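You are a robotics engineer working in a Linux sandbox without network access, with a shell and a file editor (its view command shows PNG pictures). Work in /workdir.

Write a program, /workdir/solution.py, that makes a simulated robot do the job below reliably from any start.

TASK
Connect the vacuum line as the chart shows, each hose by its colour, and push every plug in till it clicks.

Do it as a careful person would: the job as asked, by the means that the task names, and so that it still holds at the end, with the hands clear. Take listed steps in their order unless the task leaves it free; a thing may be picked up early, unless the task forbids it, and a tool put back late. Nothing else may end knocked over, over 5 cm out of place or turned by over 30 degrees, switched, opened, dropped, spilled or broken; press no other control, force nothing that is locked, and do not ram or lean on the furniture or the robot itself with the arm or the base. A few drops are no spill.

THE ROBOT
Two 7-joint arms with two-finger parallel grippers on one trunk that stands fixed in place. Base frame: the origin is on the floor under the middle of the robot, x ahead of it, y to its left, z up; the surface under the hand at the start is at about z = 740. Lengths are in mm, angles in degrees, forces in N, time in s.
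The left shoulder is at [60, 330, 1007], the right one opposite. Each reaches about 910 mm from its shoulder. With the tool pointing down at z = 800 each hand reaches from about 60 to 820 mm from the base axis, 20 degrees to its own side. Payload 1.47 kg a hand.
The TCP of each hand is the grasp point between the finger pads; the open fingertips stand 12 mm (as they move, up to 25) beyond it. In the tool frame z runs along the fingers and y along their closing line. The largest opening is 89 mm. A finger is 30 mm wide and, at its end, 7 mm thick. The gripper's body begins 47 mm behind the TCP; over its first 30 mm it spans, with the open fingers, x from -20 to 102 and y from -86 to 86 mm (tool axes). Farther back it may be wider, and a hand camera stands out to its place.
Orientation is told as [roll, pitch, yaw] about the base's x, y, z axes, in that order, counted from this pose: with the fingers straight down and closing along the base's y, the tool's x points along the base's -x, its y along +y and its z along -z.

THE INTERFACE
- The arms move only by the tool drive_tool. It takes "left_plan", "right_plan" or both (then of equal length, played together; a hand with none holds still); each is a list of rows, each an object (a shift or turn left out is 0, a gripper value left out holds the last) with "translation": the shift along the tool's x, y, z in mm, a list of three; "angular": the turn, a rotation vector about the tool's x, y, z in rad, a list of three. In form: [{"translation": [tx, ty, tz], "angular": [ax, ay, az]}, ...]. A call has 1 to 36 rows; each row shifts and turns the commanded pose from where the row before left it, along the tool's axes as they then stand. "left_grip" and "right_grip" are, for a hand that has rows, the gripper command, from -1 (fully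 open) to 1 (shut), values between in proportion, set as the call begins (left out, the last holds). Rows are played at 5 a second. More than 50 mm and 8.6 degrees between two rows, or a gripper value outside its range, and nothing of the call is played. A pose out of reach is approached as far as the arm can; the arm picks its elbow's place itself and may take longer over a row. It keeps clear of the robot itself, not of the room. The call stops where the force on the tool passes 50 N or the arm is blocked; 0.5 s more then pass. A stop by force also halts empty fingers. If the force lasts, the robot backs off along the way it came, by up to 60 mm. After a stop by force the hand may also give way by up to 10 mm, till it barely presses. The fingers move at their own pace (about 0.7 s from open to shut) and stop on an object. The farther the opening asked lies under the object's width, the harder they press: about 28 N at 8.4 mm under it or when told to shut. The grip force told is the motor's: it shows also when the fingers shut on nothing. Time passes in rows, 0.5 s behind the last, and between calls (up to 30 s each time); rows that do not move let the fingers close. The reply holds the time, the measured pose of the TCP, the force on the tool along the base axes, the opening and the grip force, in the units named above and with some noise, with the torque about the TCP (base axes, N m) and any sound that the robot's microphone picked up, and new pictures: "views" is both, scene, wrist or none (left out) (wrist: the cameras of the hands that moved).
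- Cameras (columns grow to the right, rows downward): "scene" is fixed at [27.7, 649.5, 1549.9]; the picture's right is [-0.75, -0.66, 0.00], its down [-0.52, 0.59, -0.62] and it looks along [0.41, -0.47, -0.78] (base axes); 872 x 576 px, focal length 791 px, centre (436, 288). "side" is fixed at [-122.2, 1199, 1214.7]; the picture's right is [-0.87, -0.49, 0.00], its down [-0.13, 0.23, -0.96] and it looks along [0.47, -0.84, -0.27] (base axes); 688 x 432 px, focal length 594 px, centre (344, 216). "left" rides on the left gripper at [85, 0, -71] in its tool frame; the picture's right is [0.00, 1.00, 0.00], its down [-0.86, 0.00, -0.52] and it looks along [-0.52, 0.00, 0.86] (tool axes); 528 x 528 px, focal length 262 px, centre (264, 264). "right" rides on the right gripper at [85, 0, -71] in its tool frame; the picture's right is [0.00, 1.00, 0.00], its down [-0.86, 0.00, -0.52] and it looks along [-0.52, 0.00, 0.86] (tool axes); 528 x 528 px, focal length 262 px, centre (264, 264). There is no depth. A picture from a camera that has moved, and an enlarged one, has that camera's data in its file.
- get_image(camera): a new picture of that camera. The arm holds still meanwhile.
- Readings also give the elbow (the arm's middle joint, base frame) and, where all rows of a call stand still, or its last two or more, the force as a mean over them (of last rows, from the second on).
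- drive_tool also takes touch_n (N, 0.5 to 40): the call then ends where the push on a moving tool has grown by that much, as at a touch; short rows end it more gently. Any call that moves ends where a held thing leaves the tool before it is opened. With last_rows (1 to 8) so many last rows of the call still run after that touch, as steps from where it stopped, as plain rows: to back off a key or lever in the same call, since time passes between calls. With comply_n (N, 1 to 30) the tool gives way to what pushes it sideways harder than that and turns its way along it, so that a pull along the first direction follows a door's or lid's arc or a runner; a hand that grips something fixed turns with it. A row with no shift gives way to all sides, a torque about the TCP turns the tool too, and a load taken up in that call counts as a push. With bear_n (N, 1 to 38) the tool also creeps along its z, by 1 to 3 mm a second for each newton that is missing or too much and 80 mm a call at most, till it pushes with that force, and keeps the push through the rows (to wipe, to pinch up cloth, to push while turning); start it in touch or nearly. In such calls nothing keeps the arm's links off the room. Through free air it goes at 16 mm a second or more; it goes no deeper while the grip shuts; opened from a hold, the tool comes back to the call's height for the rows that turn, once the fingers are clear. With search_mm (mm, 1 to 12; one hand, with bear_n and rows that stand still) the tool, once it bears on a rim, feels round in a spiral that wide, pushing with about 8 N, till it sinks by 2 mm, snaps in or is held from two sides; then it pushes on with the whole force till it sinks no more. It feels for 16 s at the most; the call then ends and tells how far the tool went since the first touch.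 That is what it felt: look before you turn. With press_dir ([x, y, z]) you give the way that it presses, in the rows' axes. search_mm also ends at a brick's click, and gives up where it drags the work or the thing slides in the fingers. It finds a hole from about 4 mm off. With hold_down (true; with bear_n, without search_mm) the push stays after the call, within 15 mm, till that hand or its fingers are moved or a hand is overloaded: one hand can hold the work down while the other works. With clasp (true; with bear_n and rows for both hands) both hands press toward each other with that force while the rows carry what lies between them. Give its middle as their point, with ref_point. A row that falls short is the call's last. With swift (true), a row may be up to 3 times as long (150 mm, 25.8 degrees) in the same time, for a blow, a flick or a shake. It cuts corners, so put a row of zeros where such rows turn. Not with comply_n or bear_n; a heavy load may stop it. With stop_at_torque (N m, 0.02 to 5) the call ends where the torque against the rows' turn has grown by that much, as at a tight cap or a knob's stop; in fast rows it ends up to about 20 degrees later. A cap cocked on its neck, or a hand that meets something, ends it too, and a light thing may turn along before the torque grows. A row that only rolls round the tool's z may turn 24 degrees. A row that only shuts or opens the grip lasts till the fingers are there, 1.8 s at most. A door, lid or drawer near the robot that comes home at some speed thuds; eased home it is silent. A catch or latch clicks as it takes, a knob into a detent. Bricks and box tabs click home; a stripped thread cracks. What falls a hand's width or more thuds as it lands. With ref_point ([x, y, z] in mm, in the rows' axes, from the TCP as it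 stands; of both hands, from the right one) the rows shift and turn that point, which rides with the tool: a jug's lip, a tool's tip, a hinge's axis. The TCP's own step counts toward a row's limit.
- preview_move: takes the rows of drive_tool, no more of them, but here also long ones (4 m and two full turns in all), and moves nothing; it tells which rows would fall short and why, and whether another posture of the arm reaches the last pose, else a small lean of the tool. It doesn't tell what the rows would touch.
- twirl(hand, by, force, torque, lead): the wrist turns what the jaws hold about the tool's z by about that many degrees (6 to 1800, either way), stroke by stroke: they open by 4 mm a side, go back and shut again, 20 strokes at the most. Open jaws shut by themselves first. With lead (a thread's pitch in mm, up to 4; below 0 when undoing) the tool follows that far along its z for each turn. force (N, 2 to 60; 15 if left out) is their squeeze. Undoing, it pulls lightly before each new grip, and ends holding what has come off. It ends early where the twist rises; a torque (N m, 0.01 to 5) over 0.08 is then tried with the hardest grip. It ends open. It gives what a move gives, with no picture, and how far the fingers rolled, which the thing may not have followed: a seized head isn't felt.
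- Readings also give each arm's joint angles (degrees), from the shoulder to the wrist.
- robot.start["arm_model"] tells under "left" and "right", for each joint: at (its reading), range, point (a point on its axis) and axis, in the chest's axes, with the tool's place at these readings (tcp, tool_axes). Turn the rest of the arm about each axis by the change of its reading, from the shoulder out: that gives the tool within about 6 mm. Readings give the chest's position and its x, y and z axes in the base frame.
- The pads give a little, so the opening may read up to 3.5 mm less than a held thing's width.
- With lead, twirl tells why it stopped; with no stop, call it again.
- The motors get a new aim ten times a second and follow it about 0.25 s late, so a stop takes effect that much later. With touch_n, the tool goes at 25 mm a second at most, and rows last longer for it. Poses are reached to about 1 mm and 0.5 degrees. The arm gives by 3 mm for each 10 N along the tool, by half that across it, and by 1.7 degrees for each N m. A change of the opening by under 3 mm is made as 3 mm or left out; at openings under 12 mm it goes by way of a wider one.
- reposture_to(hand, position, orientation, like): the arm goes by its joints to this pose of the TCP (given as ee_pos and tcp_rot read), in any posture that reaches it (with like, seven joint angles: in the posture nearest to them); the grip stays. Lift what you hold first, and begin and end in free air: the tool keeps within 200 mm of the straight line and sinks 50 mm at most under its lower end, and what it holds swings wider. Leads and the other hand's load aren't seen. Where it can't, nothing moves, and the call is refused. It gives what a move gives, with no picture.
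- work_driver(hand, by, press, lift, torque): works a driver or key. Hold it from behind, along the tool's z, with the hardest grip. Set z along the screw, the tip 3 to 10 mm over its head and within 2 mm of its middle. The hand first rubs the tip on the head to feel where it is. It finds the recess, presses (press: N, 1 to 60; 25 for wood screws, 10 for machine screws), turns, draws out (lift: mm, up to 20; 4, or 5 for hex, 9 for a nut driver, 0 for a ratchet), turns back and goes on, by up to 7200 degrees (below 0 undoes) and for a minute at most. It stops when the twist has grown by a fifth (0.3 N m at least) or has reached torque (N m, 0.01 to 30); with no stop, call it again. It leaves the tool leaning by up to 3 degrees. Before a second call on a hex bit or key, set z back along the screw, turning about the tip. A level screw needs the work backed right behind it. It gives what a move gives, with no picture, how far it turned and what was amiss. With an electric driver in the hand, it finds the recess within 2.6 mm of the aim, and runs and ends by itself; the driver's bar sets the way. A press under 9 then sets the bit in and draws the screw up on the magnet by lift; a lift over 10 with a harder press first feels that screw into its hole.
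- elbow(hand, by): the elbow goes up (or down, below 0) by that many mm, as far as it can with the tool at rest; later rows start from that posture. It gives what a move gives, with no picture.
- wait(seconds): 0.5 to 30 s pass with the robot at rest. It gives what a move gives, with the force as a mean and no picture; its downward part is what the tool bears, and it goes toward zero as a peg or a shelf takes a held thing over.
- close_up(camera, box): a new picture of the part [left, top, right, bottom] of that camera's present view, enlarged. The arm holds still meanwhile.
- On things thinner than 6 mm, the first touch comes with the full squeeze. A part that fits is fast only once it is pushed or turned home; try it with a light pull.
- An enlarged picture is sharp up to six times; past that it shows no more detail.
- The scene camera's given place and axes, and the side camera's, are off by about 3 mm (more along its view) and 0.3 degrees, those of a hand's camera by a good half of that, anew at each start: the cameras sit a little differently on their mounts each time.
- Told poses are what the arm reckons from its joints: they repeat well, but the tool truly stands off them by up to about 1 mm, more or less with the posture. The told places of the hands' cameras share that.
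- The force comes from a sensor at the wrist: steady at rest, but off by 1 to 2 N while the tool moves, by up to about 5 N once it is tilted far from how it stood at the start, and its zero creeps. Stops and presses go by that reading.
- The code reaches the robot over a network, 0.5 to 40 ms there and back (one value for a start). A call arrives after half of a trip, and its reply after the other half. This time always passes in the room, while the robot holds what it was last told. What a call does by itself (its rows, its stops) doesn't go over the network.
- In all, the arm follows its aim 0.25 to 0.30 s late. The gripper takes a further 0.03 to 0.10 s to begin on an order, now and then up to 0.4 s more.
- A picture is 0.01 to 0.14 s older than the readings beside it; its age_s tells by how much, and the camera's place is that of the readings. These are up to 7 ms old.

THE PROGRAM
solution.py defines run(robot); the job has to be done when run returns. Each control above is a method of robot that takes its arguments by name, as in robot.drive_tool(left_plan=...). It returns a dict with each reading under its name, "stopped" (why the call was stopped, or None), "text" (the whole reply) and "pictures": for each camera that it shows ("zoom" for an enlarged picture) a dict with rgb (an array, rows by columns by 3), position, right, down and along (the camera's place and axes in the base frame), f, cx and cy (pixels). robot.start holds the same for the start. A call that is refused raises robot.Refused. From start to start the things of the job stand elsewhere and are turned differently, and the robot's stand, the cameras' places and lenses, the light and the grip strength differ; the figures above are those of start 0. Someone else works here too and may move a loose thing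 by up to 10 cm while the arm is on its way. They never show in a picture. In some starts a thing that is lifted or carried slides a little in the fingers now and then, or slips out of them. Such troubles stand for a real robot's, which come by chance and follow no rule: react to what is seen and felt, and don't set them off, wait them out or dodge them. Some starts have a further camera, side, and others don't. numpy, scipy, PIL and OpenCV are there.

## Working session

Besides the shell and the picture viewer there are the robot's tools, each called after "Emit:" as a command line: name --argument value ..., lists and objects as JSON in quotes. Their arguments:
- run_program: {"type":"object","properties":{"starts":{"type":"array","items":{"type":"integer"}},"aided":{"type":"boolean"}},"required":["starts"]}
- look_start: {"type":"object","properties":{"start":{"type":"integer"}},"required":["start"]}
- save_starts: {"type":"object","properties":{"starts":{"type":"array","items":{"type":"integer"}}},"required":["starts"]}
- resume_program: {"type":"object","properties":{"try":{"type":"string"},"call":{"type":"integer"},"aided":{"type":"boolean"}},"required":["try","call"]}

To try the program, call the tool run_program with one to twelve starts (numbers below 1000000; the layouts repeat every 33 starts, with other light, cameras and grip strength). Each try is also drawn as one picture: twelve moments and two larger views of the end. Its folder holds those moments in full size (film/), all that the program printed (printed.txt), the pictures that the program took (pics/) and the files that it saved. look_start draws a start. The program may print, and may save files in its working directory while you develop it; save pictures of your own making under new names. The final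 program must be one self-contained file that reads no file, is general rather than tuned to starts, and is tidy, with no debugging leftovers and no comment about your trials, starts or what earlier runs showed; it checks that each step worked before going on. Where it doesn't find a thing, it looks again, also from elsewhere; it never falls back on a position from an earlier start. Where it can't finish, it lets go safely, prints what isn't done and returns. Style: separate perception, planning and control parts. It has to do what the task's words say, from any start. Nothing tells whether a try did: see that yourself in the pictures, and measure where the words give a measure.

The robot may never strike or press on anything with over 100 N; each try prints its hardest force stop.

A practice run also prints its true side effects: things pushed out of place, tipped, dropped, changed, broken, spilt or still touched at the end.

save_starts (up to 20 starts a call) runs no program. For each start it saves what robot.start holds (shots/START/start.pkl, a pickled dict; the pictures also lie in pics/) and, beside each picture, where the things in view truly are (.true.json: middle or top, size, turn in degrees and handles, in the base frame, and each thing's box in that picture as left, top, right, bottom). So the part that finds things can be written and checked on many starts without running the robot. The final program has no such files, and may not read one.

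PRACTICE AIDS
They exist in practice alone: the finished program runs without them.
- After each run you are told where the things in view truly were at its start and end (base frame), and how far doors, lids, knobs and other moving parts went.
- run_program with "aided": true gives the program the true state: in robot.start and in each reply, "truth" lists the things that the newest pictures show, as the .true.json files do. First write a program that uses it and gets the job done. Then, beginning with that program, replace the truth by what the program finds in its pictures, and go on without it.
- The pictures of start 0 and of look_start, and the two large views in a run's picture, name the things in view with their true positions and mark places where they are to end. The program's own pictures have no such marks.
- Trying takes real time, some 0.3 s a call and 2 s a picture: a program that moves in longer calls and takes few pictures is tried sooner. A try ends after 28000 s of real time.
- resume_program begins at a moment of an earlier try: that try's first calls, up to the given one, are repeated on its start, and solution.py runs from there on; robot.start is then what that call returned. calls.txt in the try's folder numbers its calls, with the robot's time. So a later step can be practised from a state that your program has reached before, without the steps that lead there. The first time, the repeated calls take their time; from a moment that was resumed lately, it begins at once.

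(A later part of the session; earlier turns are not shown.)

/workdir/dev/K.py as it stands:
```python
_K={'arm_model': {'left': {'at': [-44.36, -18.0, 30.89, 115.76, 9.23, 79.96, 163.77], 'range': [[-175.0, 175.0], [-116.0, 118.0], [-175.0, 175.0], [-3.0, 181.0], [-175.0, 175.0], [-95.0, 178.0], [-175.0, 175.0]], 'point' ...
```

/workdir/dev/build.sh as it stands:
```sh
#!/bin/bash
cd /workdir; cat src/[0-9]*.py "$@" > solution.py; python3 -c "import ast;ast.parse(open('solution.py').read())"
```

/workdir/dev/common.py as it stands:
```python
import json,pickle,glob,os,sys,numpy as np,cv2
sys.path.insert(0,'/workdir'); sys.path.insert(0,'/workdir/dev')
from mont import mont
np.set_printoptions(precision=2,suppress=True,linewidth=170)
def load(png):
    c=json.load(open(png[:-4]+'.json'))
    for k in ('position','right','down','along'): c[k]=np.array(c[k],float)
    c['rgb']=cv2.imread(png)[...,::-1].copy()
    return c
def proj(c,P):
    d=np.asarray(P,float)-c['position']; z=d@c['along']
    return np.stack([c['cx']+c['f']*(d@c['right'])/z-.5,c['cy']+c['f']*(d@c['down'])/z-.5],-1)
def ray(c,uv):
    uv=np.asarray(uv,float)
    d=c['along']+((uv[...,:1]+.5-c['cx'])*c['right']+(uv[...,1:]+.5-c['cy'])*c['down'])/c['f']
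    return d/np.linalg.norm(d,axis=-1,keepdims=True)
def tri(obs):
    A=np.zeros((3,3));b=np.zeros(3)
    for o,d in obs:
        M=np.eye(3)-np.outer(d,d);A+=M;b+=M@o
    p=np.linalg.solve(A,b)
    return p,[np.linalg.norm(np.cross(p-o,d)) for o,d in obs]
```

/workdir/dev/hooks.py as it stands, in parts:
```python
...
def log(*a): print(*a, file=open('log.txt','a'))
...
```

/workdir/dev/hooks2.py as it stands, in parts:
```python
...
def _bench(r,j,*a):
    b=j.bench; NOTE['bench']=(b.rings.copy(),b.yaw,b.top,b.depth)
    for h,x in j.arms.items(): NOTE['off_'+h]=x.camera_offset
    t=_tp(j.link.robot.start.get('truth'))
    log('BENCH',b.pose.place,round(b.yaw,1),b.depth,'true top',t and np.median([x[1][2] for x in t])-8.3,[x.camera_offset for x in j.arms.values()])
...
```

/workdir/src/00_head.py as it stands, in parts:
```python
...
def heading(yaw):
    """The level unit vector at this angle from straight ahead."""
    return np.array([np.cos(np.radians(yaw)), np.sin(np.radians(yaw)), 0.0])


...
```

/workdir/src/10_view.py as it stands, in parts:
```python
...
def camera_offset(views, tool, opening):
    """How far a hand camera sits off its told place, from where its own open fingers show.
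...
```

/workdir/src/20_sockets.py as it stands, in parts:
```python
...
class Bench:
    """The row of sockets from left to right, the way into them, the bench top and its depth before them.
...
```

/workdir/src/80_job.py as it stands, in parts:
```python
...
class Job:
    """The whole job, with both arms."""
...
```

Emit:
run_program --starts '[49337,354832,256400,453280,38892,649824,660494,380729,135433,583162,502579,715423]' --aided false

```text
start 49337: the program ran to its end; ended at 627 s after 391 calls; force stops 0; side effects: none; picture: runs/034_start49337/film.png
truly, at the start (base frame, mm): black hose middle [351.0, 357.0, 751.0]; black hose plug middle [482.0, 380.0, 753.0], turned -105.0 degrees; black hose plug middle [448.0, 264.0, 753.0], turned -109.0 degrees; white hose middle [361.0, 255.0, 750.0]; white hose plug middle [469.0, 331.0, 753.0], turned -81.0 degrees; white hose plug middle [487.0, 226.0, 754.0], turned -75.0 degrees; red hose middle [374.0, 156.0, 751.0]; red hose plug middle [508.0, 165.0, 753.0], turned -112.0 degrees; red hose plug middle [462.0, 58.0, 753.0], turned -112.0 degrees; green hose middle [401.0, -48.0, 749.0]; green hose plug middle [535.0, -6.0, 753.0], turned -97.0 degrees; green hose plug middle [497.0, -144.0, 753.0], turned -108.0 degrees; blue hose middle [406.0, -199.0, 749.0]; blue hose plug middle [529.0, -184.0, 753.0], turned -112.0 degrees; blue hose plug middle [510.0, -289.0, 753.0], turned -107.0 degrees
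truly, at the end (base frame, mm): black hose middle [417.0, 405.0, 766.0]; black hose plug middle [529.0, 472.0, 785.0], turned -85.0 degrees; black hose plug middle [539.0, 361.0, 785.0], turned -85.0 degrees; white hose middle [444.0, 200.0, 765.0]; white hose plug middle [543.0, 315.0, 785.0], turned -84.0 degrees; white hose plug middle [563.0, 103.0, 784.0], turned -86.0 degrees; red hose middle [451.0, 103.0, 766.0]; red hose plug middle [553.0, 213.0, 785.0], turned -85.0 degrees; red hose plug middle [571.0, 11.0, 785.0], turned -85.0 degrees; green hose middle [466.0, -54.0, 767.0]; green hose plug middle [567.0, 57.0, 785.0], turned -85.0 degrees; green hose plug middle [585.0, -145.0, 785.0], turned -85.0 degrees; blue hose middle [480.0, -164.0, 771.0]; blue hose plug middle [575.0, -35.0, 785.0], turned -84.0 degrees; blue hose plug middle [597.0, -274.0, 785.0], turned -85.0 degrees

start 354832: the program ran to its end; ended at 833 s after 511 calls; force stops 0; side effects: none; picture: runs/034_start354832/film.png
truly, at the start (base frame, mm): black hose middle [281.0, 442.0, 736.0]; black hose plug middle [414.0, 443.0, 741.0], turned -116.0 degrees; black hose plug middle [363.0, 338.0, 741.0], turned -116.0 degrees; white hose middle [275.0, 165.0, 738.0]; white hose plug middle [397.0, 119.0, 741.0], turned -133.0 degrees; white hose plug middle [348.0, 76.0, 741.0], turned -111.0 degrees; red hose middle [330.0, 158.0, 736.0]; red hose plug middle [460.0, 175.0, 741.0], turned -112.0 degrees; red hose plug middle [424.0, 63.0, 741.0], turned -108.0 degrees; green hose middle [294.0, -135.0, 738.0]; green hose plug middle [385.0, -33.0, 741.0], turned -66.0 degrees; green hose plug middle [422.0, -145.0, 741.0], turned -67.0 degrees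; blue hose middle [280.0, -244.0, 738.0]; blue hose plug middle [398.0, -207.0, 741.0], turned -102.0 degrees; blue hose plug middle [398.0, -310.0, 741.0], turned -95.0 degrees
truly, at the end (base frame, mm): black hose middle [369.0, 389.0, 752.0]; black hose plug middle [484.0, 449.0, 772.0], turned -88.0 degrees; black hose plug middle [488.0, 337.0, 772.0], turned -88.0 degrees; white hose middle [383.0, 181.0, 756.0]; white hose plug middle [489.0, 291.0, 772.0], turned -88.0 degrees; white hose plug middle [497.0, 78.0, 772.0], turned -88.0 degrees; red hose middle [386.0, 84.0, 753.0]; red hose plug middle [493.0, 189.0, 772.0], turned -88.0 degrees; red hose plug middle [500.0, -14.0, 772.0], turned -88.0 degrees; green hose middle [390.0, -73.0, 756.0]; green hose plug middle [498.0, 32.0, 772.0], turned -87.0 degrees; green hose plug middle [505.0, -170.0, 772.0], turned -89.0 degrees; blue hose middle [400.0, -183.0, 754.0]; blue hose plug middle [501.0, -60.0, 772.0], turned -88.0 degrees; blue hose plug middle [509.0, -300.0, 772.0], turned -89.0 degrees

start 256400: the program ran to its end; ended at 550 s after 333 calls; force stops 0; side effects: none; picture: runs/034_start256400/film.png
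truly, at the start (base frame, mm): black hose middle [477.0, 167.0, 751.0]; black hose plug middle [556.0, 273.0, 756.0], turned -63.0 degrees; black hose plug middle [610.0, 170.0, 756.0], turned -63.0 degrees; white hose middle [565.0, -14.0, 752.0]; white hose plug middle [616.0, 109.0, 756.0], turned -48.0 degrees; white hose plug middle [691.0, 23.0, 756.0], turned -49.0 degrees; red hose middle [613.0, 1.0, 753.0]; red hose plug middle [722.0, 73.0, 756.0], turned -81.0 degrees; red hose plug middle [739.0, -32.0, 756.0], turned -80.0 degrees; green hose middle [611.0, -153.0, 752.0]; green hose plug middle [726.0, -86.0, 756.0], turned -86.0 degrees; green hose plug middle [734.0, -202.0, 756.0], turned -86.0 degrees; blue hose middle [583.0, -331.0, 752.0]; blue hose plug middle [691.0, -255.0, 756.0], turned -81.0 degrees; blue hose plug middle [710.0, -369.0, 756.0], turned -81.0 degrees
truly, at the end (base frame, mm): black hose middle [603.0, 335.0, 769.0]; black hose plug middle [710.0, 409.0, 788.0], turned -81.0 degrees; black hose plug middle [728.0, 298.0, 788.0], turned -81.0 degrees; white hose middle [645.0, 130.0, 768.0]; white hose plug middle [735.0, 253.0, 787.0], turned -80.0 degrees; white hose plug middle [770.0, 43.0, 788.0], turned -81.0 degrees; red hose middle [659.0, 34.0, 769.0]; red hose plug middle [752.0, 152.0, 787.0], turned -80.0 degrees; red hose plug middle [785.0, -48.0, 788.0], turned -81.0 degrees; green hose middle [683.0, -120.0, 771.0]; green hose plug middle [777.0, -3.0, 787.0], turned -80.0 degrees; green hose plug middle [810.0, -203.0, 787.0], turned -81.0 degrees; blue hose middle [707.0, -228.0, 773.0]; blue hose plug middle [792.0, -93.0, 787.0], turned -81.0 degrees; blue hose plug middle [831.0, -331.0, 787.0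], turned -81.0 degrees

start 453280: the program ran to its end; ended at 585 s after 370 calls; force stops 0; side effects: none; picture: runs/034_start453280/film.png
truly, at the start (base frame, mm): black hose middle [350.0, 193.0, 744.0]; black hose plug middle [453.0, 275.0, 748.0], turned -77.0 degrees; black hose plug middle [479.0, 162.0, 748.0], turned -77.0 degrees; white hose middle [362.0, 44.0, 744.0]; white hose plug middle [480.0, 104.0, 748.0], turned -89.0 degrees; white hose plug middle [483.0, -12.0, 748.0], turned -89.0 degrees; red hose middle [275.0, -177.0, 746.0]; red hose plug middle [404.0, -152.0, 748.0], turned -105.0 degrees; red hose plug middle [374.0, -269.0, 749.0], turned -109.0 degrees; green hose middle [347.0, -270.0, 744.0]; green hose plug middle [469.0, -218.0, 748.0], turned -93.0 degrees; green hose plug middle [463.0, -334.0, 748.0], turned -93.0 degrees; blue hose middle [332.0, -417.0, 744.0]; blue hose plug middle [460.0, -380.0, 748.0], turned -100.0 degrees; blue hose plug middle [440.0, -494.0, 748.0], turned -100.0 degrees
truly, at the end (base frame, mm): black hose middle [416.0, 188.0, 761.0]; black hose plug middle [536.0, 238.0, 780.0], turned -93.0 degrees; black hose plug middle [530.0, 126.0, 780.0], turned -93.0 degrees; white hose middle [413.0, -21.0, 761.0]; white hose plug middle [528.0, 80.0, 780.0], turned -92.0 degrees; white hose plug middle [518.0, -132.0, 780.0], turned -93.0 degrees; red hose middle [406.0, -117.0, 764.0]; red hose plug middle [523.0, -22.0, 780.0], turned -93.0 degrees; red hose plug middle [513.0, -224.0, 780.0], turned -93.0 degrees; green hose middle [400.0, -274.0, 760.0]; green hose plug middle [515.0, -178.0, 780.0], turned -93.0 degrees; green hose plug middle [505.0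, -381.0, 780.0], turned -93.0 degrees; blue hose middle [399.0, -385.0, 765.0]; blue hose plug middle [511.0, -270.0, 780.0], turned -92.0 degrees; blue hose plug middle [499.0, -511.0, 780.0], turned -93.0 degrees

start 38892: the program ran to its end; ended at 559 s after 350 calls; force stops 0; side effects: none; picture: runs/034_start38892/film.png
truly, at the start (base frame, mm): black hose middle [428.0, 271.0, 736.0]; black hose plug middle [564.0, 285.0, 740.0], turned -108.0 degrees; black hose plug middle [516.0, 178.0, 740.0], turned -109.0 degrees; white hose middle [349.0, 196.0, 738.0]; white hose plug middle [475.0, 239.0, 741.0], turned -96.0 degrees; white hose plug middle [461.0, 128.0, 740.0], turned -95.0 degrees; red hose middle [368.0, -110.0, 736.0]; red hose plug middle [460.0, -20.0, 740.0], turned -72.0 degrees; red hose plug middle [503.0, -125.0, 740.0], turned -73.0 degrees; green hose middle [398.0, -154.0, 738.0]; green hose plug middle [512.0, -82.0, 740.0], turned -82.0 degrees; green hose plug middle [520.0, -196.0, 740.0], turned -81.0 degrees; blue hose middle [360.0, -332.0, 736.0]; blue hose plug middle [474.0, -273.0, 740.0], turned -88.0 degrees; blue hose plug middle [483.0, -358.0, 740.0], turned -76.0 degrees
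truly, at the end (base frame, mm): black hose middle [509.0, 318.0, 754.0]; black hose plug middle [628.0, 387.0, 772.0], turned -95.0 degrees; black hose plug middle [617.0, 276.0, 772.0], turned -95.0 degrees; white hose middle [500.0, 156.0, 759.0]; white hose plug middle [612.0, 230.0, 772.0], turned -96.0 degrees; white hose plug middle [591.0, 18.0, 772.0], turned -96.0 degrees; red hose middle [482.0, 39.0, 756.0]; red hose plug middle [602.0, 129.0, 772.0], turned -95.0 degrees; red hose plug middle [582.0, -73.0, 772.0], turned -96.0 degrees; green hose middle [466.0, -118.0, 755.0]; green hose plug middle [587.0, -28.0, 772.0], turned -95.0 degrees; green hose plug middle [567.0, -230.0, 772.0], turned -96.0 degrees; blue hose middle [460.0, -229.0, 758.0]; blue hose plug middle [578.0, -119.0, 772.0], turned -95.0 degrees; blue hose plug middle [554.0, -359.0, 772.0], turned -96.0 degrees

start 649824: the program ran to its end; ended at 542 s after 340 calls; force stops 0; side effects: none; picture: runs/034_start649824/film.png
truly, at the start (base frame, mm): black hose middle [488.0, 374.0, 750.0]; black hose plug middle [597.0, 450.0, 754.0], turned -81.0 degrees; black hose plug middle [615.0, 336.0, 754.0], turned -81.0 degrees; white hose middle [418.0, 175.0, 751.0]; white hose plug middle [516.0, 260.0, 754.0], turned -73.0 degrees; white hose plug middle [548.0, 158.0, 755.0], turned -73.0 degrees; red hose middle [511.0, 81.0, 751.0]; red hose plug middle [642.0, 92.0, 754.0], turned -109.0 degrees; red hose plug middle [605.0, -7.0, 754.0], turned -107.0 degrees; green hose middle [474.0, 13.0, 750.0]; green hose plug middle [602.0, 48.0, 754.0], turned -102.0 degrees; green hose plug middle [581.0, -66.0, 754.0], turned -101.0 degrees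; blue hose middle [406.0, -297.0, 750.0]; blue hose plug middle [525.0, -239.0, 754.0], turned -90.0 degrees; blue hose plug middle [525.0, -355.0, 754.0], turned -90.0 degrees
truly, at the end (base frame, mm): black hose middle [600.0, 375.0, 767.0]; black hose plug middle [723.0, 416.0, 786.0], turned -97.0 degrees; black hose plug middle [709.0, 305.0, 786.0], turned -97.0 degrees; white hose middle [582.0, 167.0, 766.0]; white hose plug middle [704.0, 259.0, 786.0], turned -97.0 degrees; white hose plug middle [678.0, 48.0, 785.0], turned -97.0 degrees; red hose middle [568.0, 71.0, 770.0]; red hose plug middle [691.0, 158.0, 786.0], turned -97.0 degrees; red hose plug middle [667.0, -43.0, 786.0], turned -97.0 degrees; green hose middle [550.0, -85.0, 766.0]; green hose plug middle [672.0, 2.0, 786.0], turned -97.0 degrees; green hose plug middle [648.0, -199.0, 786.0], turned -97.0 degrees; blue hose middle [541.0, -196.0, 771.0]; blue hose plug middle [661.0, -89.0, 786.0], turned -97.0 degrees; blue hose plug middle [632.0, -328.0, 786.0], turned -97.0 degrees

start 660494: the program ran to its end; ended at 652 s after 406 calls; force stops 0; side effects: none; picture: runs/034_start660494/film.png
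truly, at the start (base frame, mm): black hose middle [299.0, 235.0, 738.0]; black hose plug middle [426.0, 271.0, 744.0], turned -100.0 degrees; black hose plug middle [406.0, 157.0, 744.0], turned -100.0 degrees; white hose middle [360.0, 33.0, 741.0]; white hose plug middle [476.0, 76.0, 744.0], turned -97.0 degrees; white hose plug middle [483.0, -4.0, 744.0], turned -82.0 degrees; red hose middle [419.0, 9.0, 739.0]; red hose plug middle [555.0, 17.0, 744.0], turned -113.0 degrees; red hose plug middle [502.0, -91.0, 744.0], turned -111.0 degrees; green hose middle [371.0, -246.0, 741.0]; green hose plug middle [459.0, -148.0, 744.0], turned -68.0 degrees; green hose plug middle [505.0, -258.0, 744.0], turned -72.0 degrees; blue hose middle [455.0, -336.0, 739.0]; blue hose plug middle [587.0, -339.0, 744.0], turned -118.0 degrees; blue hose plug middle [534.0, -442.0, 744.0], turned -117.0 degrees
truly, at the end (base frame, mm): black hose middle [479.0, 283.0, 756.0]; black hose plug middle [597.0, 339.0, 775.0], turned -90.0 degrees; black hose plug middle [597.0, 227.0, 775.0], turned -90.0 degrees; white hose middle [487.0, 74.0, 759.0]; white hose plug middle [597.0, 181.0, 775.0], turned -89.0 degrees; white hose plug middle [598.0, -32.0, 775.0], turned -91.0 degrees; red hose middle [487.0, -23.0, 757.0]; red hose plug middle [597.0, 79.0, 775.0], turned -90.0 degrees; red hose plug middle [598.0, -124.0, 775.0], turned -90.0 degrees; green hose middle [488.0, -181.0, 755.0]; green hose plug middle [598.0, -78.0, 775.0], turned -89.0 degrees; green hose plug middle [598.0, -281.0, 775.0], turned -90.0 degrees; blue hose middle [492.0, -291.0, 760.0]; blue hose plug middle [598.0, -171.0, 775.0], turned -89.0 degrees; blue hose plug middle [599.0, -411.0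, 775.0], turned -91.0 degrees

start 380729: the program ran to its end; ended at 550 s after 343 calls; force stops 0; side effects: none; picture: runs/034_start380729/film.png
truly, at the start (base frame, mm): black hose middle [271.0, 285.0, 741.0]; black hose plug middle [403.0, 272.0, 745.0], turned -122.0 degrees; black hose plug middle [342.0, 173.0, 745.0], turned -122.0 degrees; white hose middle [258.0, -72.0, 743.0]; white hose plug middle [358.0, 9.0, 745.0], turned -78.0 degrees; white hose plug middle [389.0, -92.0, 746.0], turned -75.0 degrees; red hose middle [339.0, -94.0, 741.0]; red hose plug middle [466.0, -44.0, 745.0], turned -94.0 degrees; red hose plug middle [449.0, -161.0, 745.0], turned -92.0 degrees; green hose middle [273.0, -260.0, 741.0]; green hose plug middle [379.0, -181.0, 745.0], turned -79.0 degrees; green hose plug middle [401.0, -295.0, 745.0], turned -79.0 degrees; blue hose middle [354.0, -406.0, 741.0]; blue hose plug middle [473.0, -348.0, 745.0], turned -90.0 degrees; blue hose plug middle [473.0, -464.0, 745.0], turned -90.0 degrees
truly, at the end (base frame, mm): black hose middle [387.0, 229.0, 758.0]; black hose plug middle [505.0, 285.0, 777.0], turned -90.0 degrees; black hose plug middle [505.0, 173.0, 777.0], turned -90.0 degrees; white hose middle [395.0, 20.0, 760.0]; white hose plug middle [505.0, 127.0, 777.0], turned -89.0 degrees; white hose plug middle [505.0, -86.0, 777.0], turned -90.0 degrees; red hose middle [395.0, -76.0, 757.0]; red hose plug middle [505.0, 25.0, 777.0], turned -90.0 degrees; red hose plug middle [506.0, -178.0, 777.0], turned -90.0 degrees; green hose middle [395.0, -233.0, 760.0]; green hose plug middle [505.0, -132.0, 777.0], turned -90.0 degrees; green hose plug middle [506.0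, -335.0, 777.0], turned -90.0 degrees; blue hose middle [400.0, -345.0, 763.0]; blue hose plug middle [506.0, -224.0, 777.0], turned -89.0 degrees; blue hose plug middle [506.0, -464.0, 777.0], turned -90.0 degrees

start 135433: the program ran to its end; ended at 538 s after 338 calls; force stops 0; side effects: none; picture: runs/034_start135433/film.png
truly, at the start (base frame, mm): black hose middle [339.0, 289.0, 746.0]; black hose plug middle [438.0, 377.0, 750.0], turned -74.0 degrees; black hose plug middle [470.0, 265.0, 750.0], turned -74.0 degrees; white hose middle [291.0, 75.0, 747.0]; white hose plug middle [381.0, 179.0, 750.0], turned -62.0 degrees; white hose plug middle [410.0, 85.0, 751.0], turned -55.0 degrees; red hose middle [326.0, -25.0, 747.0]; red hose plug middle [451.0, -12.0, 750.0], turned -110.0 degrees; red hose plug middle [431.0, -102.0, 750.0], turned -102.0 degrees; green hose middle [336.0, -222.0, 746.0]; green hose plug middle [459.0, -172.0, 750.0], turned -94.0 degrees; green hose plug middle [451.0, -288.0, 750.0], turned -94.0 degrees; blue hose middle [322.0, -454.0, 746.0]; blue hose plug middle [420.0, -365.0, 750.0], turned -74.0 degrees; blue hose plug middle [452.0, -476.0, 750.0], turned -74.0 degrees
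truly, at the end (base frame, mm): black hose middle [383.0, 260.0, 762.0]; black hose plug middle [500.0, 317.0, 782.0], turned -89.0 degrees; black hose plug middle [501.0, 205.0, 781.0], turned -89.0 degrees; white hose middle [393.0, 51.0, 762.0]; white hose plug middle [502.0, 158.0, 782.0], turned -89.0 degrees; white hose plug middle [504.0, -54.0, 781.0], turned -90.0 degrees; red hose middle [392.0, -46.0, 765.0]; red hose plug middle [503.0, 56.0, 781.0], turned -89.0 degrees; red hose plug middle [505.0, -146.0, 782.0], turned -89.0 degrees; green hose middle [395.0, -203.0, 761.0]; green hose plug middle [504.0, -101.0, 781.0], turned -89.0 degrees; green hose plug middle [507.0, -303.0, 781.0], turned -90.0 degrees; blue hose middle [401.0, -314.0, 766.0]; blue hose plug middle [505.0, -192.0, 781.0], turned -89.0 degrees; blue hose plug middle [508.0, -433.0, 782.0], turned -90.0 degrees

start 583162: the program ran to its end; ended at 545 s after 343 calls; force stops 0; side effects: none; picture: runs/034_start583162/film.png
truly, at the start (base frame, mm): black hose middle [456.0, 269.0, 735.0]; black hose plug middle [536.0, 375.0, 739.0], turned -63.0 degrees; black hose plug middle [589.0, 272.0, 739.0], turned -63.0 degrees; white hose middle [528.0, 28.0, 735.0]; white hose plug middle [638.0, 97.0, 739.0], turned -81.0 degrees; white hose plug middle [655.0, -18.0, 739.0], turned -81.0 degrees; red hose middle [594.0, -178.0, 735.0]; red hose plug middle [675.0, -72.0, 739.0], turned -64.0 degrees; red hose plug middle [726.0, -176.0, 739.0], turned -63.0 degrees; green hose middle [489.0, -128.0, 737.0]; green hose plug middle [580.0, -37.0, 739.0], turned -75.0 degrees; green hose plug middle [629.0, -161.0, 740.0], turned -82.0 degrees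; blue hose middle [587.0, -349.0, 735.0]; blue hose plug middle [716.0, -321.0, 739.0], turned -104.0 degrees; blue hose plug middle [689.0, -434.0, 739.0], turned -104.0 degrees
truly, at the end (base frame, mm): black hose middle [578.0, 296.0, 752.0]; black hose plug middle [688.0, 364.0, 771.0], turned -83.0 degrees; black hose plug middle [701.0, 253.0, 771.0], turned -83.0 degrees; white hose middle [610.0, 93.0, 752.0]; white hose plug middle [706.0, 207.0, 771.0], turned -83.0 degrees; white hose plug middle [732.0, -4.0, 771.0], turned -83.0 degrees; red hose middle [620.0, -7.0, 755.0]; red hose plug middle [718.0, 106.0, 771.0], turned -83.0 degrees; red hose plug middle [742.0, -95.0, 771.0], turned -84.0 degrees; green hose middle [639.0, -163.0, 751.0]; green hose plug middle [737.0, -50.0, 771.0], turned -83.0 degrees; green hose plug middle [761.0, -251.0, 771.0], turned -84.0 degrees; blue hose middle [658.0, -273.0, 751.0]; blue hose plug middle [748.0, -141.0, 771.0], turned -83.0 degrees; blue hose plug middle [777.0, -380.0, 771.0], turned -83.0 degrees

start 502579: the program ran to its end; ended at 2318 s after 1372 calls; force stops 0; side effects: none; picture: runs/034_start502579/film.png
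truly, at the start (base frame, mm): black hose middle [248.0, 244.0, 744.0]; black hose plug middle [333.0, 340.0, 746.0], turned -69.0 degrees; black hose plug middle [383.0, 239.0, 747.0], turned -69.0 degrees; white hose middle [357.0, 213.0, 742.0]; white hose plug middle [479.0, 266.0, 746.0], turned -92.0 degrees; white hose plug middle [474.0, 150.0, 746.0], turned -92.0 degrees; red hose middle [379.0, -122.0, 743.0]; red hose plug middle [395.0, 1.0, 746.0], turned -37.0 degrees; red hose plug middle [491.0, -45.0, 747.0], turned -31.0 degrees; green hose middle [386.0, -129.0, 746.0]; green hose plug middle [517.0, -136.0, 746.0], turned -119.0 degrees; green hose plug middle [465.0, -238.0, 747.0], turned -120.0 degrees; blue hose middle [432.0, -235.0, 746.0]; blue hose plug middle [558.0, -192.0, 746.0], turned -97.0 degrees; blue hose plug middle [543.0, -306.0, 746.0], turned -96.0 degrees
truly, at the end (base frame, mm): black hose middle [393.0, 295.0, 759.0]; black hose plug middle [503.0, 365.0, 778.0], turned -83.0 degrees; black hose plug middle [517.0, 254.0, 778.0], turned -82.0 degrees; white hose middle [426.0, 89.0, 763.0]; white hose plug middle [523.0, 208.0, 778.0], turned -82.0 degrees; white hose plug middle [549.0, -3.0, 778.0], turned -84.0 degrees; red hose middle [412.0, 10.0, 750.0]; red hose plug middle [535.0, 107.0, 778.0], turned -82.0 degrees; red hose plug middle [497.0, -137.0, 746.0], turned -130.0 degrees; green hose middle [429.0, -194.0, 752.0]; green hose plug middle [469.0, -37.0, 747.0], turned -42.0 degrees; green hose plug middle [581.0, -250.0, 778.0], turned -84.0 degrees; blue hose middle [476.0, -273.0, 766.0]; blue hose plug middle [567.0, -140.0, 778.0], turned -82.0 degrees; blue hose plug middle [597.0, -379.0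, 778.0], turned -84.0 degrees
Not done: too many steps went wrong. Sockets, counted from the left, with no plug home: 6, 7.

start 715423: the program ran to its end; ended at 701 s after 427 calls; force stops 0; side effects: none; picture: runs/034_start715423/film.png
truly, at the start (base frame, mm): black hose middle [281.0, 442.0, 753.0]; black hose plug middle [413.0, 443.0, 758.0], turned -116.0 degrees; black hose plug middle [363.0, 338.0, 758.0], turned -116.0 degrees; white hose middle [275.0, 165.0, 755.0]; white hose plug middle [397.0, 119.0, 758.0], turned -133.0 degrees; white hose plug middle [348.0, 77.0, 758.0], turned -111.0 degrees; red hose middle [330.0, 158.0, 753.0]; red hose plug middle [460.0, 175.0, 758.0], turned -112.0 degrees; red hose plug middle [424.0, 63.0, 758.0], turned -108.0 degrees; green hose middle [294.0, -135.0, 756.0]; green hose plug middle [385.0, -33.0, 758.0], turned -66.0 degrees; green hose plug middle [422.0, -145.0, 758.0], turned -67.0 degrees; blue hose middle [280.0, -244.0, 755.0]; blue hose plug middle [398.0, -206.0, 759.0], turned -102.0 degrees; blue hose plug middle [398.0, -310.0, 758.0], turned -95.0 degrees
truly, at the end (base frame, mm): black hose middle [369.0, 389.0, 770.0]; black hose plug middle [484.0, 449.0, 789.0], turned -88.0 degrees; black hose plug middle [488.0, 337.0, 789.0], turned -88.0 degrees; white hose middle [383.0, 181.0, 773.0]; white hose plug middle [489.0, 291.0, 789.0], turned -88.0 degrees; white hose plug middle [497.0, 78.0, 789.0], turned -88.0 degrees; red hose middle [386.0, 84.0, 770.0]; red hose plug middle [493.0, 189.0, 789.0], turned -88.0 degrees; red hose plug middle [500.0, -14.0, 789.0], turned -88.0 degrees; green hose middle [390.0, -73.0, 773.0]; green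 hose plug middle [498.0, 32.0, 789.0], turned -88.0 degrees; green hose plug middle [505.0, -170.0, 789.0], turned -88.0 degrees; blue hose middle [400.0, -183.0, 771.0]; blue hose plug middle [501.0, -60.0, 789.0], turned -88.0 degrees; blue hose plug middle [509.0, -300.0, 789.0], turned -89.0 degrees
```

```bash
cd /workdir; python3 dev/cs.py 034_start502579 | tr '\n' ' '; cat dev/cs.py
```

```text
034_start502579  1:IIRR 5:Izz 8:IzzRR 13:IzRR 17:IIR........R 29:IIRz....z....z............R 56:IIRRz....z....z.............RR 86:IIRRz....z....z................RR 119:IIRz....z....z............R 146:IIRz....z....z...............R 176:IIRRz....z....z......z...z.........RR 213:IIRz.....z....z.............R 242:IIRRz...........RRz 261:IIRRzRR...........RR 281:IIRRz...........RRz 300:IIRRzRR...........RR 320:IIRRz...........RRz 339:IIRRz...........RRz 358:IIRRzRR...........RR 378:IIRzRzRR...........RR 399:IIRRz....z....z.............RR 429:IIRRz...........RRz 448:IIRRzRR...........RR 468:IIRRzRRzRR...........RR 491:IIRRzRRzRR...........RR 514:IIRRzRRzRR..........RRz 537:IIRRzRR...........RR 557:IIRRzRRzRR...........RR 580:IIRRzRRzRR...........RR 603:IIRRz...........RRz 622:IIRRzRRzRR...........RR 645:IIRRzRR...........RR 665:IIRRzRRzRR...........RR 688:IIRRzRRzRR...........RR 711:IIRRzRRzRR...........RR 734:IIRRz...........RRz 753:IIRRzRRzRR...........RR 776:IIRRzRR...........RR 796:IIRRzRRzRR...........RR 819:IIRRzRRzRR...........RR 842:IIRRzRRzRR...........RR 865:IIRRz...........RRz 884:IIRRzRRzRR...........RR 907:IIRRzRR...........RR 927:IIRRzRRzRR...........RR 950:IIRRz...........RRz 969:IIRRzRRzRR...........RR 992:IIRRzRR...........RR 1012:IIRRzRRzRR...........RR 1035:IIRRzRRzRR...........RR 1058:IIRRzRRzRR...........RR 1081:IIRRzRRzRR...........RR 1104:IIRRz...........RRz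 1123:IIRRz...........RRz 1142:IIRRzRR...........RR 1162:IIRRzRR...........RR 1182:IIRRzRRzRR...........RR 1205:IIRRz...........RRz 1224:IIRRzRRzRR...........RR 1247:IIRRzRR...........RR 1267:IIRRz...........RRz 1286:IIRRzRRzRR...........RR 1309:IIRRzRRzRR...........RR 1332:IIRRzRR...........RR 1352:IIRRzRRzRR........... import sys,glob,os
sys.path.insert(0,'/workdir/dev')
from common import *
r=sys.argv[1]; d=f'/workdir/runs/{r}/'
L=[l.split() for l in open(d+'calls.txt')]
if len(sys.argv)==2:
    s=""
    for l in L:
        c={"get_image":"I","close_up":"z","reposture_to":"R","drive_tool":"."}.get(l[3],"?")
        if c=="I" and not s.endswith("I"): s+=f"\n{l[0]}:"
        s+=c
    print(r,s)
else:
    pc=[int(l[0]) for l in L if l[3] in('get_image','close_up')]
    F=sorted((f for f in glob.glob(d+'pics/*.png') if not os.path.basename(f).startswith('000_')),key=lambda f:int(os.path.basename(f).split('_')[0]))
    m=dict(zip(pc,F)); ns=[min(k for k in pc if k>=int(n)) for n in sys.argv[2].split(',')]
    cv2.imwrite('/workdir/view/m.png',mont([cv2.resize(cv2.imread(m[n]),(int(sys.argv[3]),)*2 if len(sys.argv)>3 else (320,320),interpolation=cv2.INTER_AREA) for n in ns],int(sys.argv[4]) if len(sys.argv)>4 else 5,[str(n) for n in ns]))
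```

```bash
cd /workdir; python3 dev/cs.py 034_start502579 30,177,214,243,246,251,265,285,304,324,343,362,381,403,433 380 5
```

```text
(no output)
```

View /workdir/view/m.png

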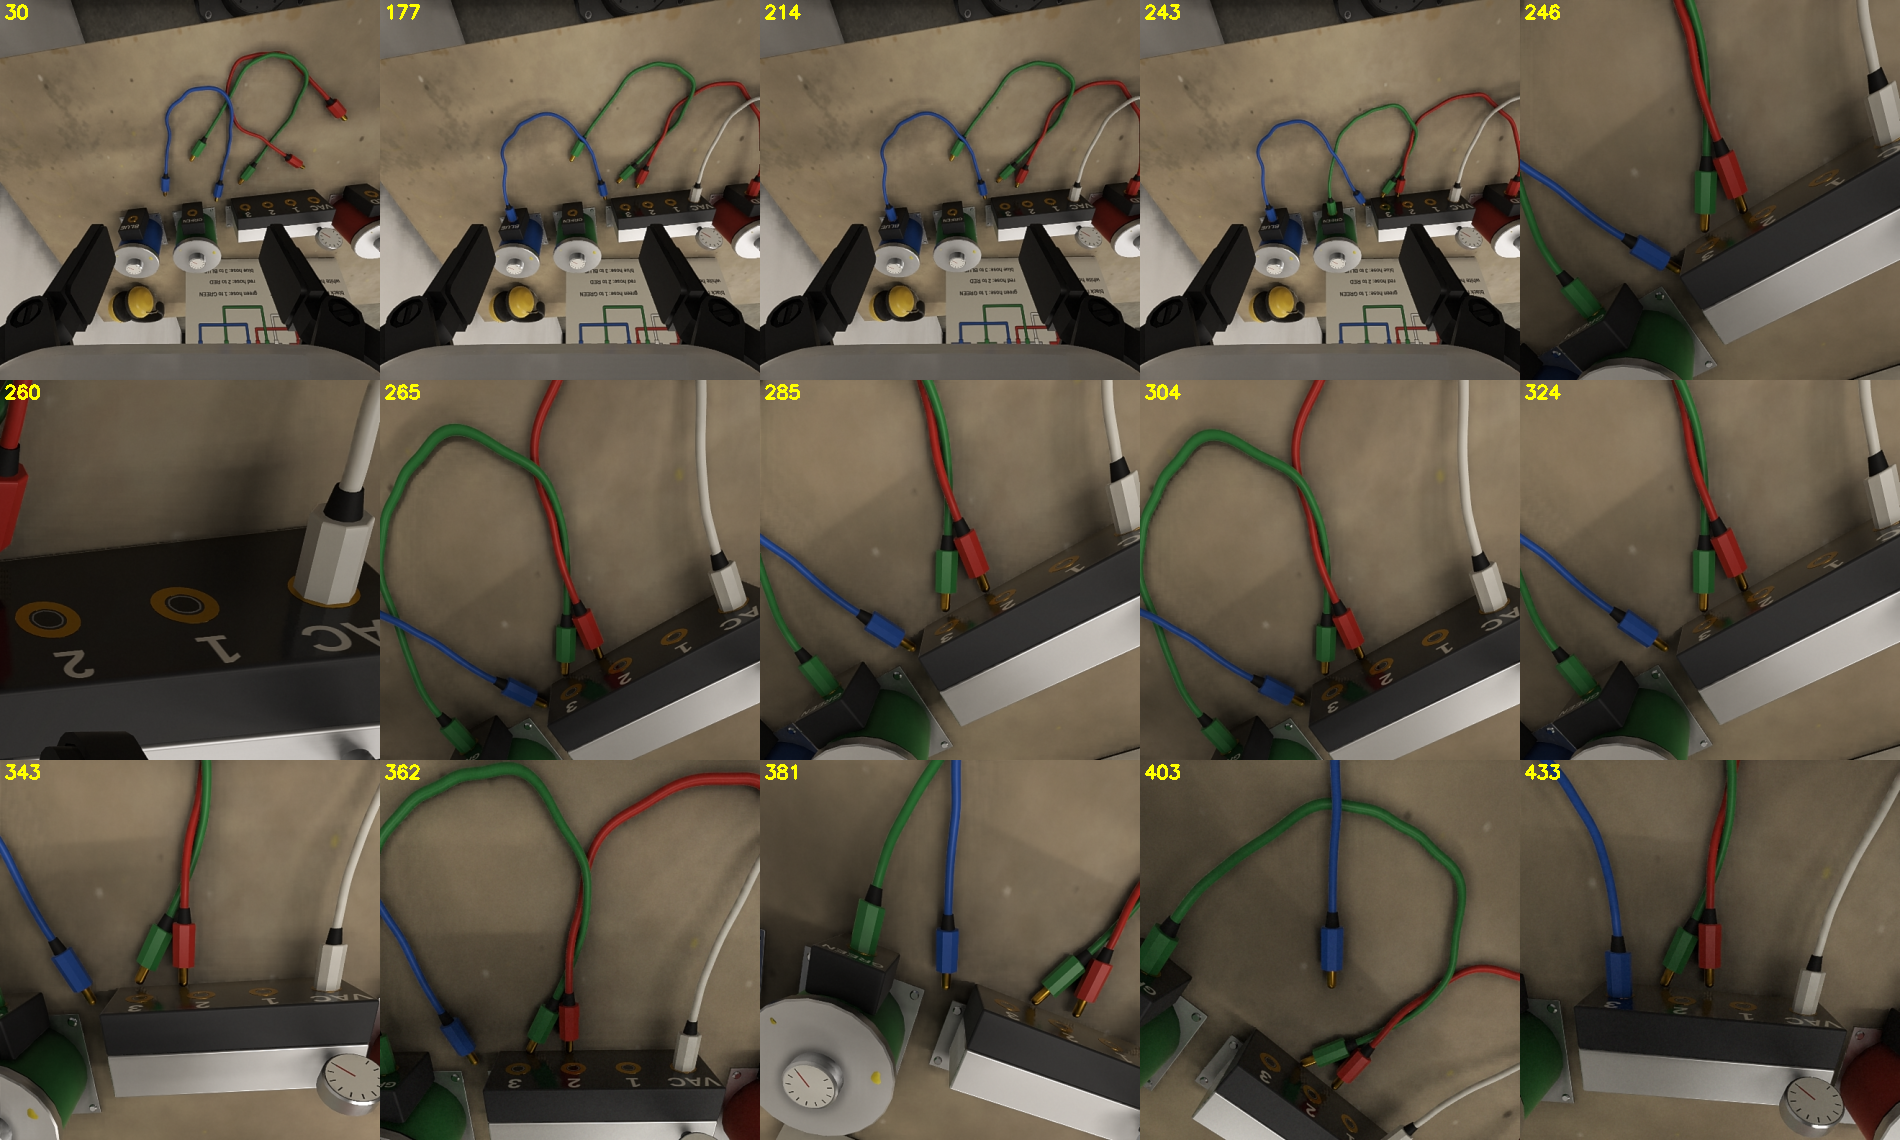

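```bash
cd /workdir; python3 dev/cs.py 034_start502579 449,492,538,581,623,666,712,754,797,843,885,928,970,1013,1059,1105,1163,1225,1287,1353 300 7
cat > dev/resume3.py <<'E'

_ji=Job.__init__
def _init(j,robot):
    for k,v in _K.items(): robot.start.setdefault(k,v)
    _ji(j,robot)
    T=np.array([[503,365],[517,254],[523,208],[535,106.5],[549.5,-3],[555,-49],[561,-94],[567,-140],[581,-250],[597,-379]],float)
    j.bench=Bench(np.c_[T,np.full(10,778.0)]+12*heading(7.2),7.2,738.5); j.bench.depth=320; j.seated=set(range(10))-{5,6,7}; j.wiring=(0,0,1,3,1,2,3,4,2,4)
    for a in j.arms.values():
        o=camera_offset([a.lens],a.pose,a.opening); log('OFF',o)
        if o is not None: a.camera_offset=o
    _bench(None,j)
Job.__init__=_init
Job.survey=Job.read_wiring=Job.measure_bench=lambda *a:None
MOST_STEPS=14
E
dev/build.sh dev/hooks.py dev/hooks2.py dev/K.py dev/resume3.py
```

```text
(no output)
```

View /workdir/view/m.png

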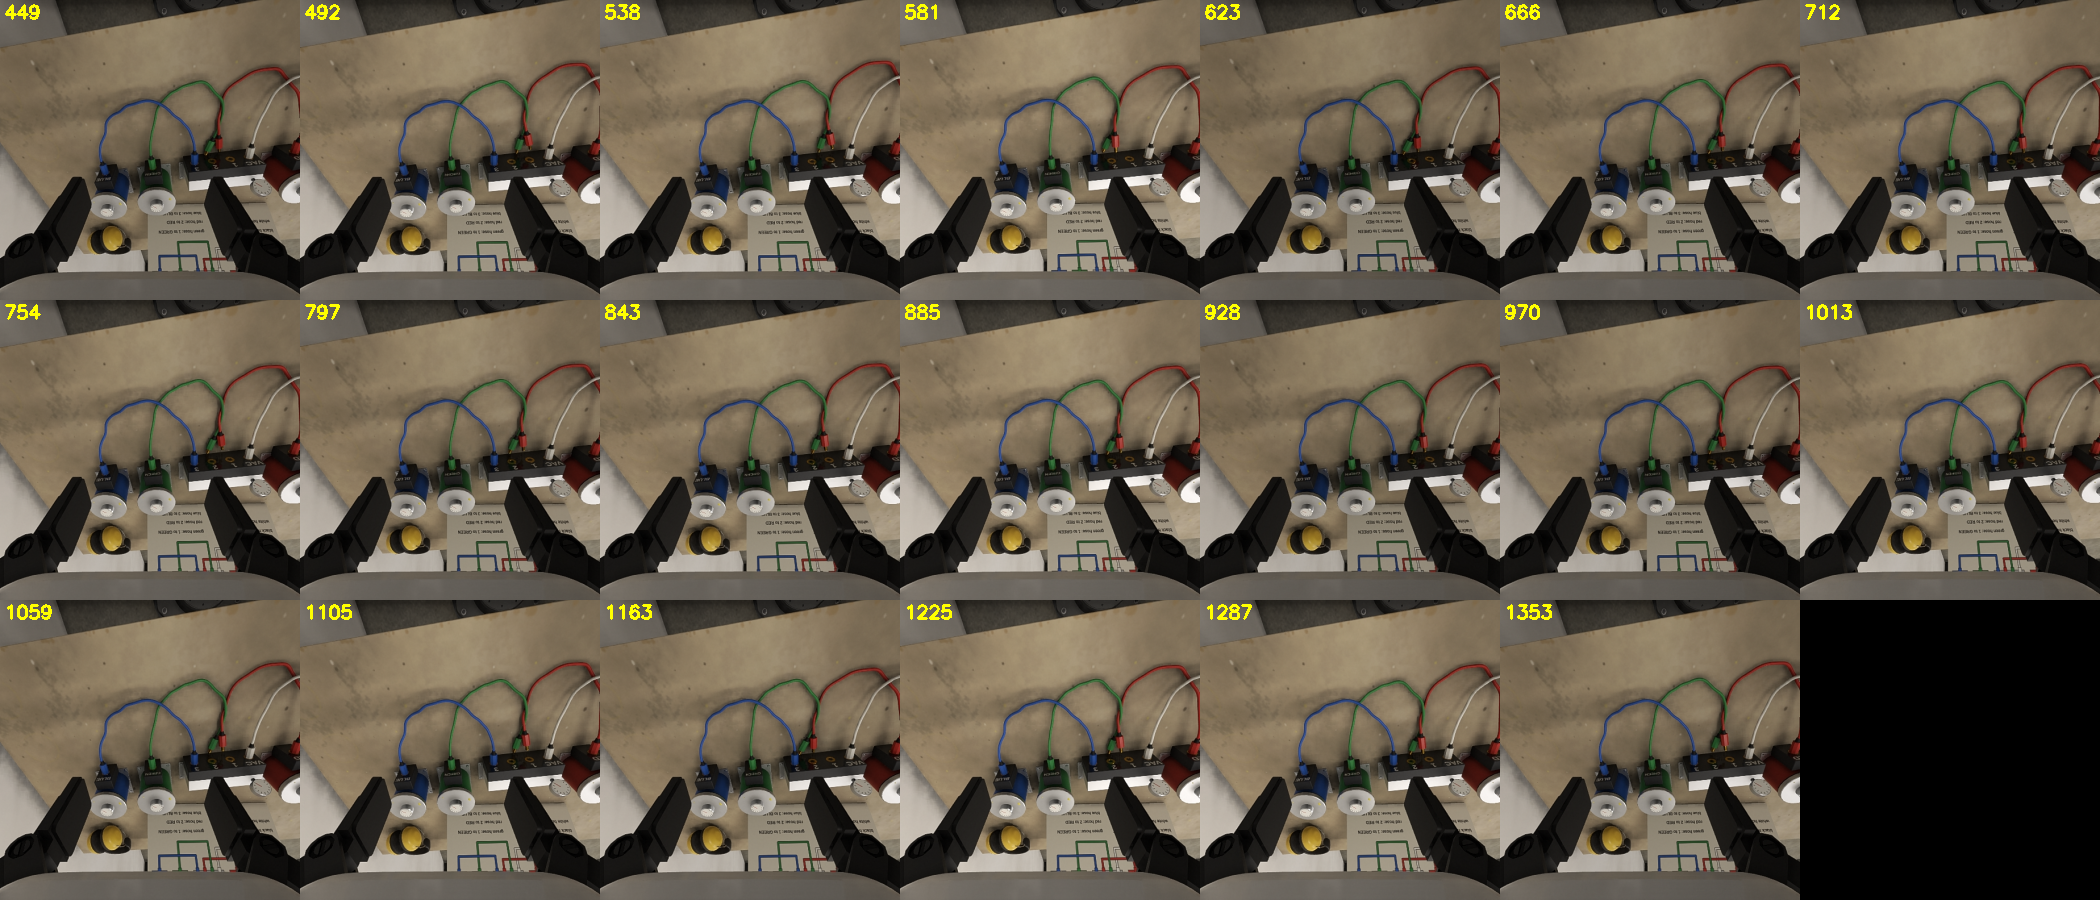

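Emit:
resume_program --try "034_start502579" --call 241 --aided true

```text
start 502579: the program ran to its end; ended at 886 s after 294 calls; force stops 0; side effects: none; picture: runs/035_start502579/film.png
truly, at the start (base frame, mm): black hose middle [248.0, 244.0, 744.0]; black hose plug middle [333.0, 340.0, 746.0], turned -69.0 degrees; black hose plug middle [383.0, 239.0, 747.0], turned -69.0 degrees; white hose middle [357.0, 213.0, 742.0]; white hose plug middle [479.0, 266.0, 746.0], turned -92.0 degrees; white hose plug middle [474.0, 150.0, 746.0], turned -92.0 degrees; red hose middle [379.0, -122.0, 743.0]; red hose plug middle [395.0, 1.0, 746.0], turned -37.0 degrees; red hose plug middle [491.0, -45.0, 747.0], turned -31.0 degrees; green hose middle [386.0, -129.0, 746.0]; green hose plug middle [517.0, -136.0, 746.0], turned -119.0 degrees; green hose plug middle [465.0, -238.0, 747.0], turned -120.0 degrees; blue hose middle [432.0, -235.0, 746.0]; blue hose plug middle [558.0, -192.0, 746.0], turned -97.0 degrees; blue hose plug middle [543.0, -306.0, 746.0], turned -96.0 degrees
truly, at the end (base frame, mm): black hose middle [393.0, 295.0, 759.0]; black hose plug middle [503.0, 365.0, 778.0], turned -83.0 degrees; black hose plug middle [517.0, 254.0, 778.0], turned -82.0 degrees; white hose middle [426.0, 88.0, 763.0]; white hose plug middle [523.0, 208.0, 778.0], turned -82.0 degrees; white hose plug middle [550.0, -3.0, 778.0], turned -83.0 degrees; red hose middle [412.0, 13.0, 751.0]; red hose plug middle [536.0, 107.0, 778.0], turned -82.0 degrees; red hose plug middle [512.0, -50.0, 757.0], turned -69.0 degrees; green hose middle [444.0, -165.0, 755.0]; green hose plug middle [528.0, -65.0, 746.0], turned -94.0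 degrees; green hose plug middle [581.0, -250.0, 778.0], turned -84.0 degrees; blue hose middle [477.0, -273.0, 766.0]; blue hose plug middle [567.0, -140.0, 778.0], turned -82.0 degrees; blue hose plug middle [598.0, -379.0, 778.0], turned -83.0 degrees
Not done: too many steps went wrong. Sockets, counted from the left, with no plug home: 6, 7.
```

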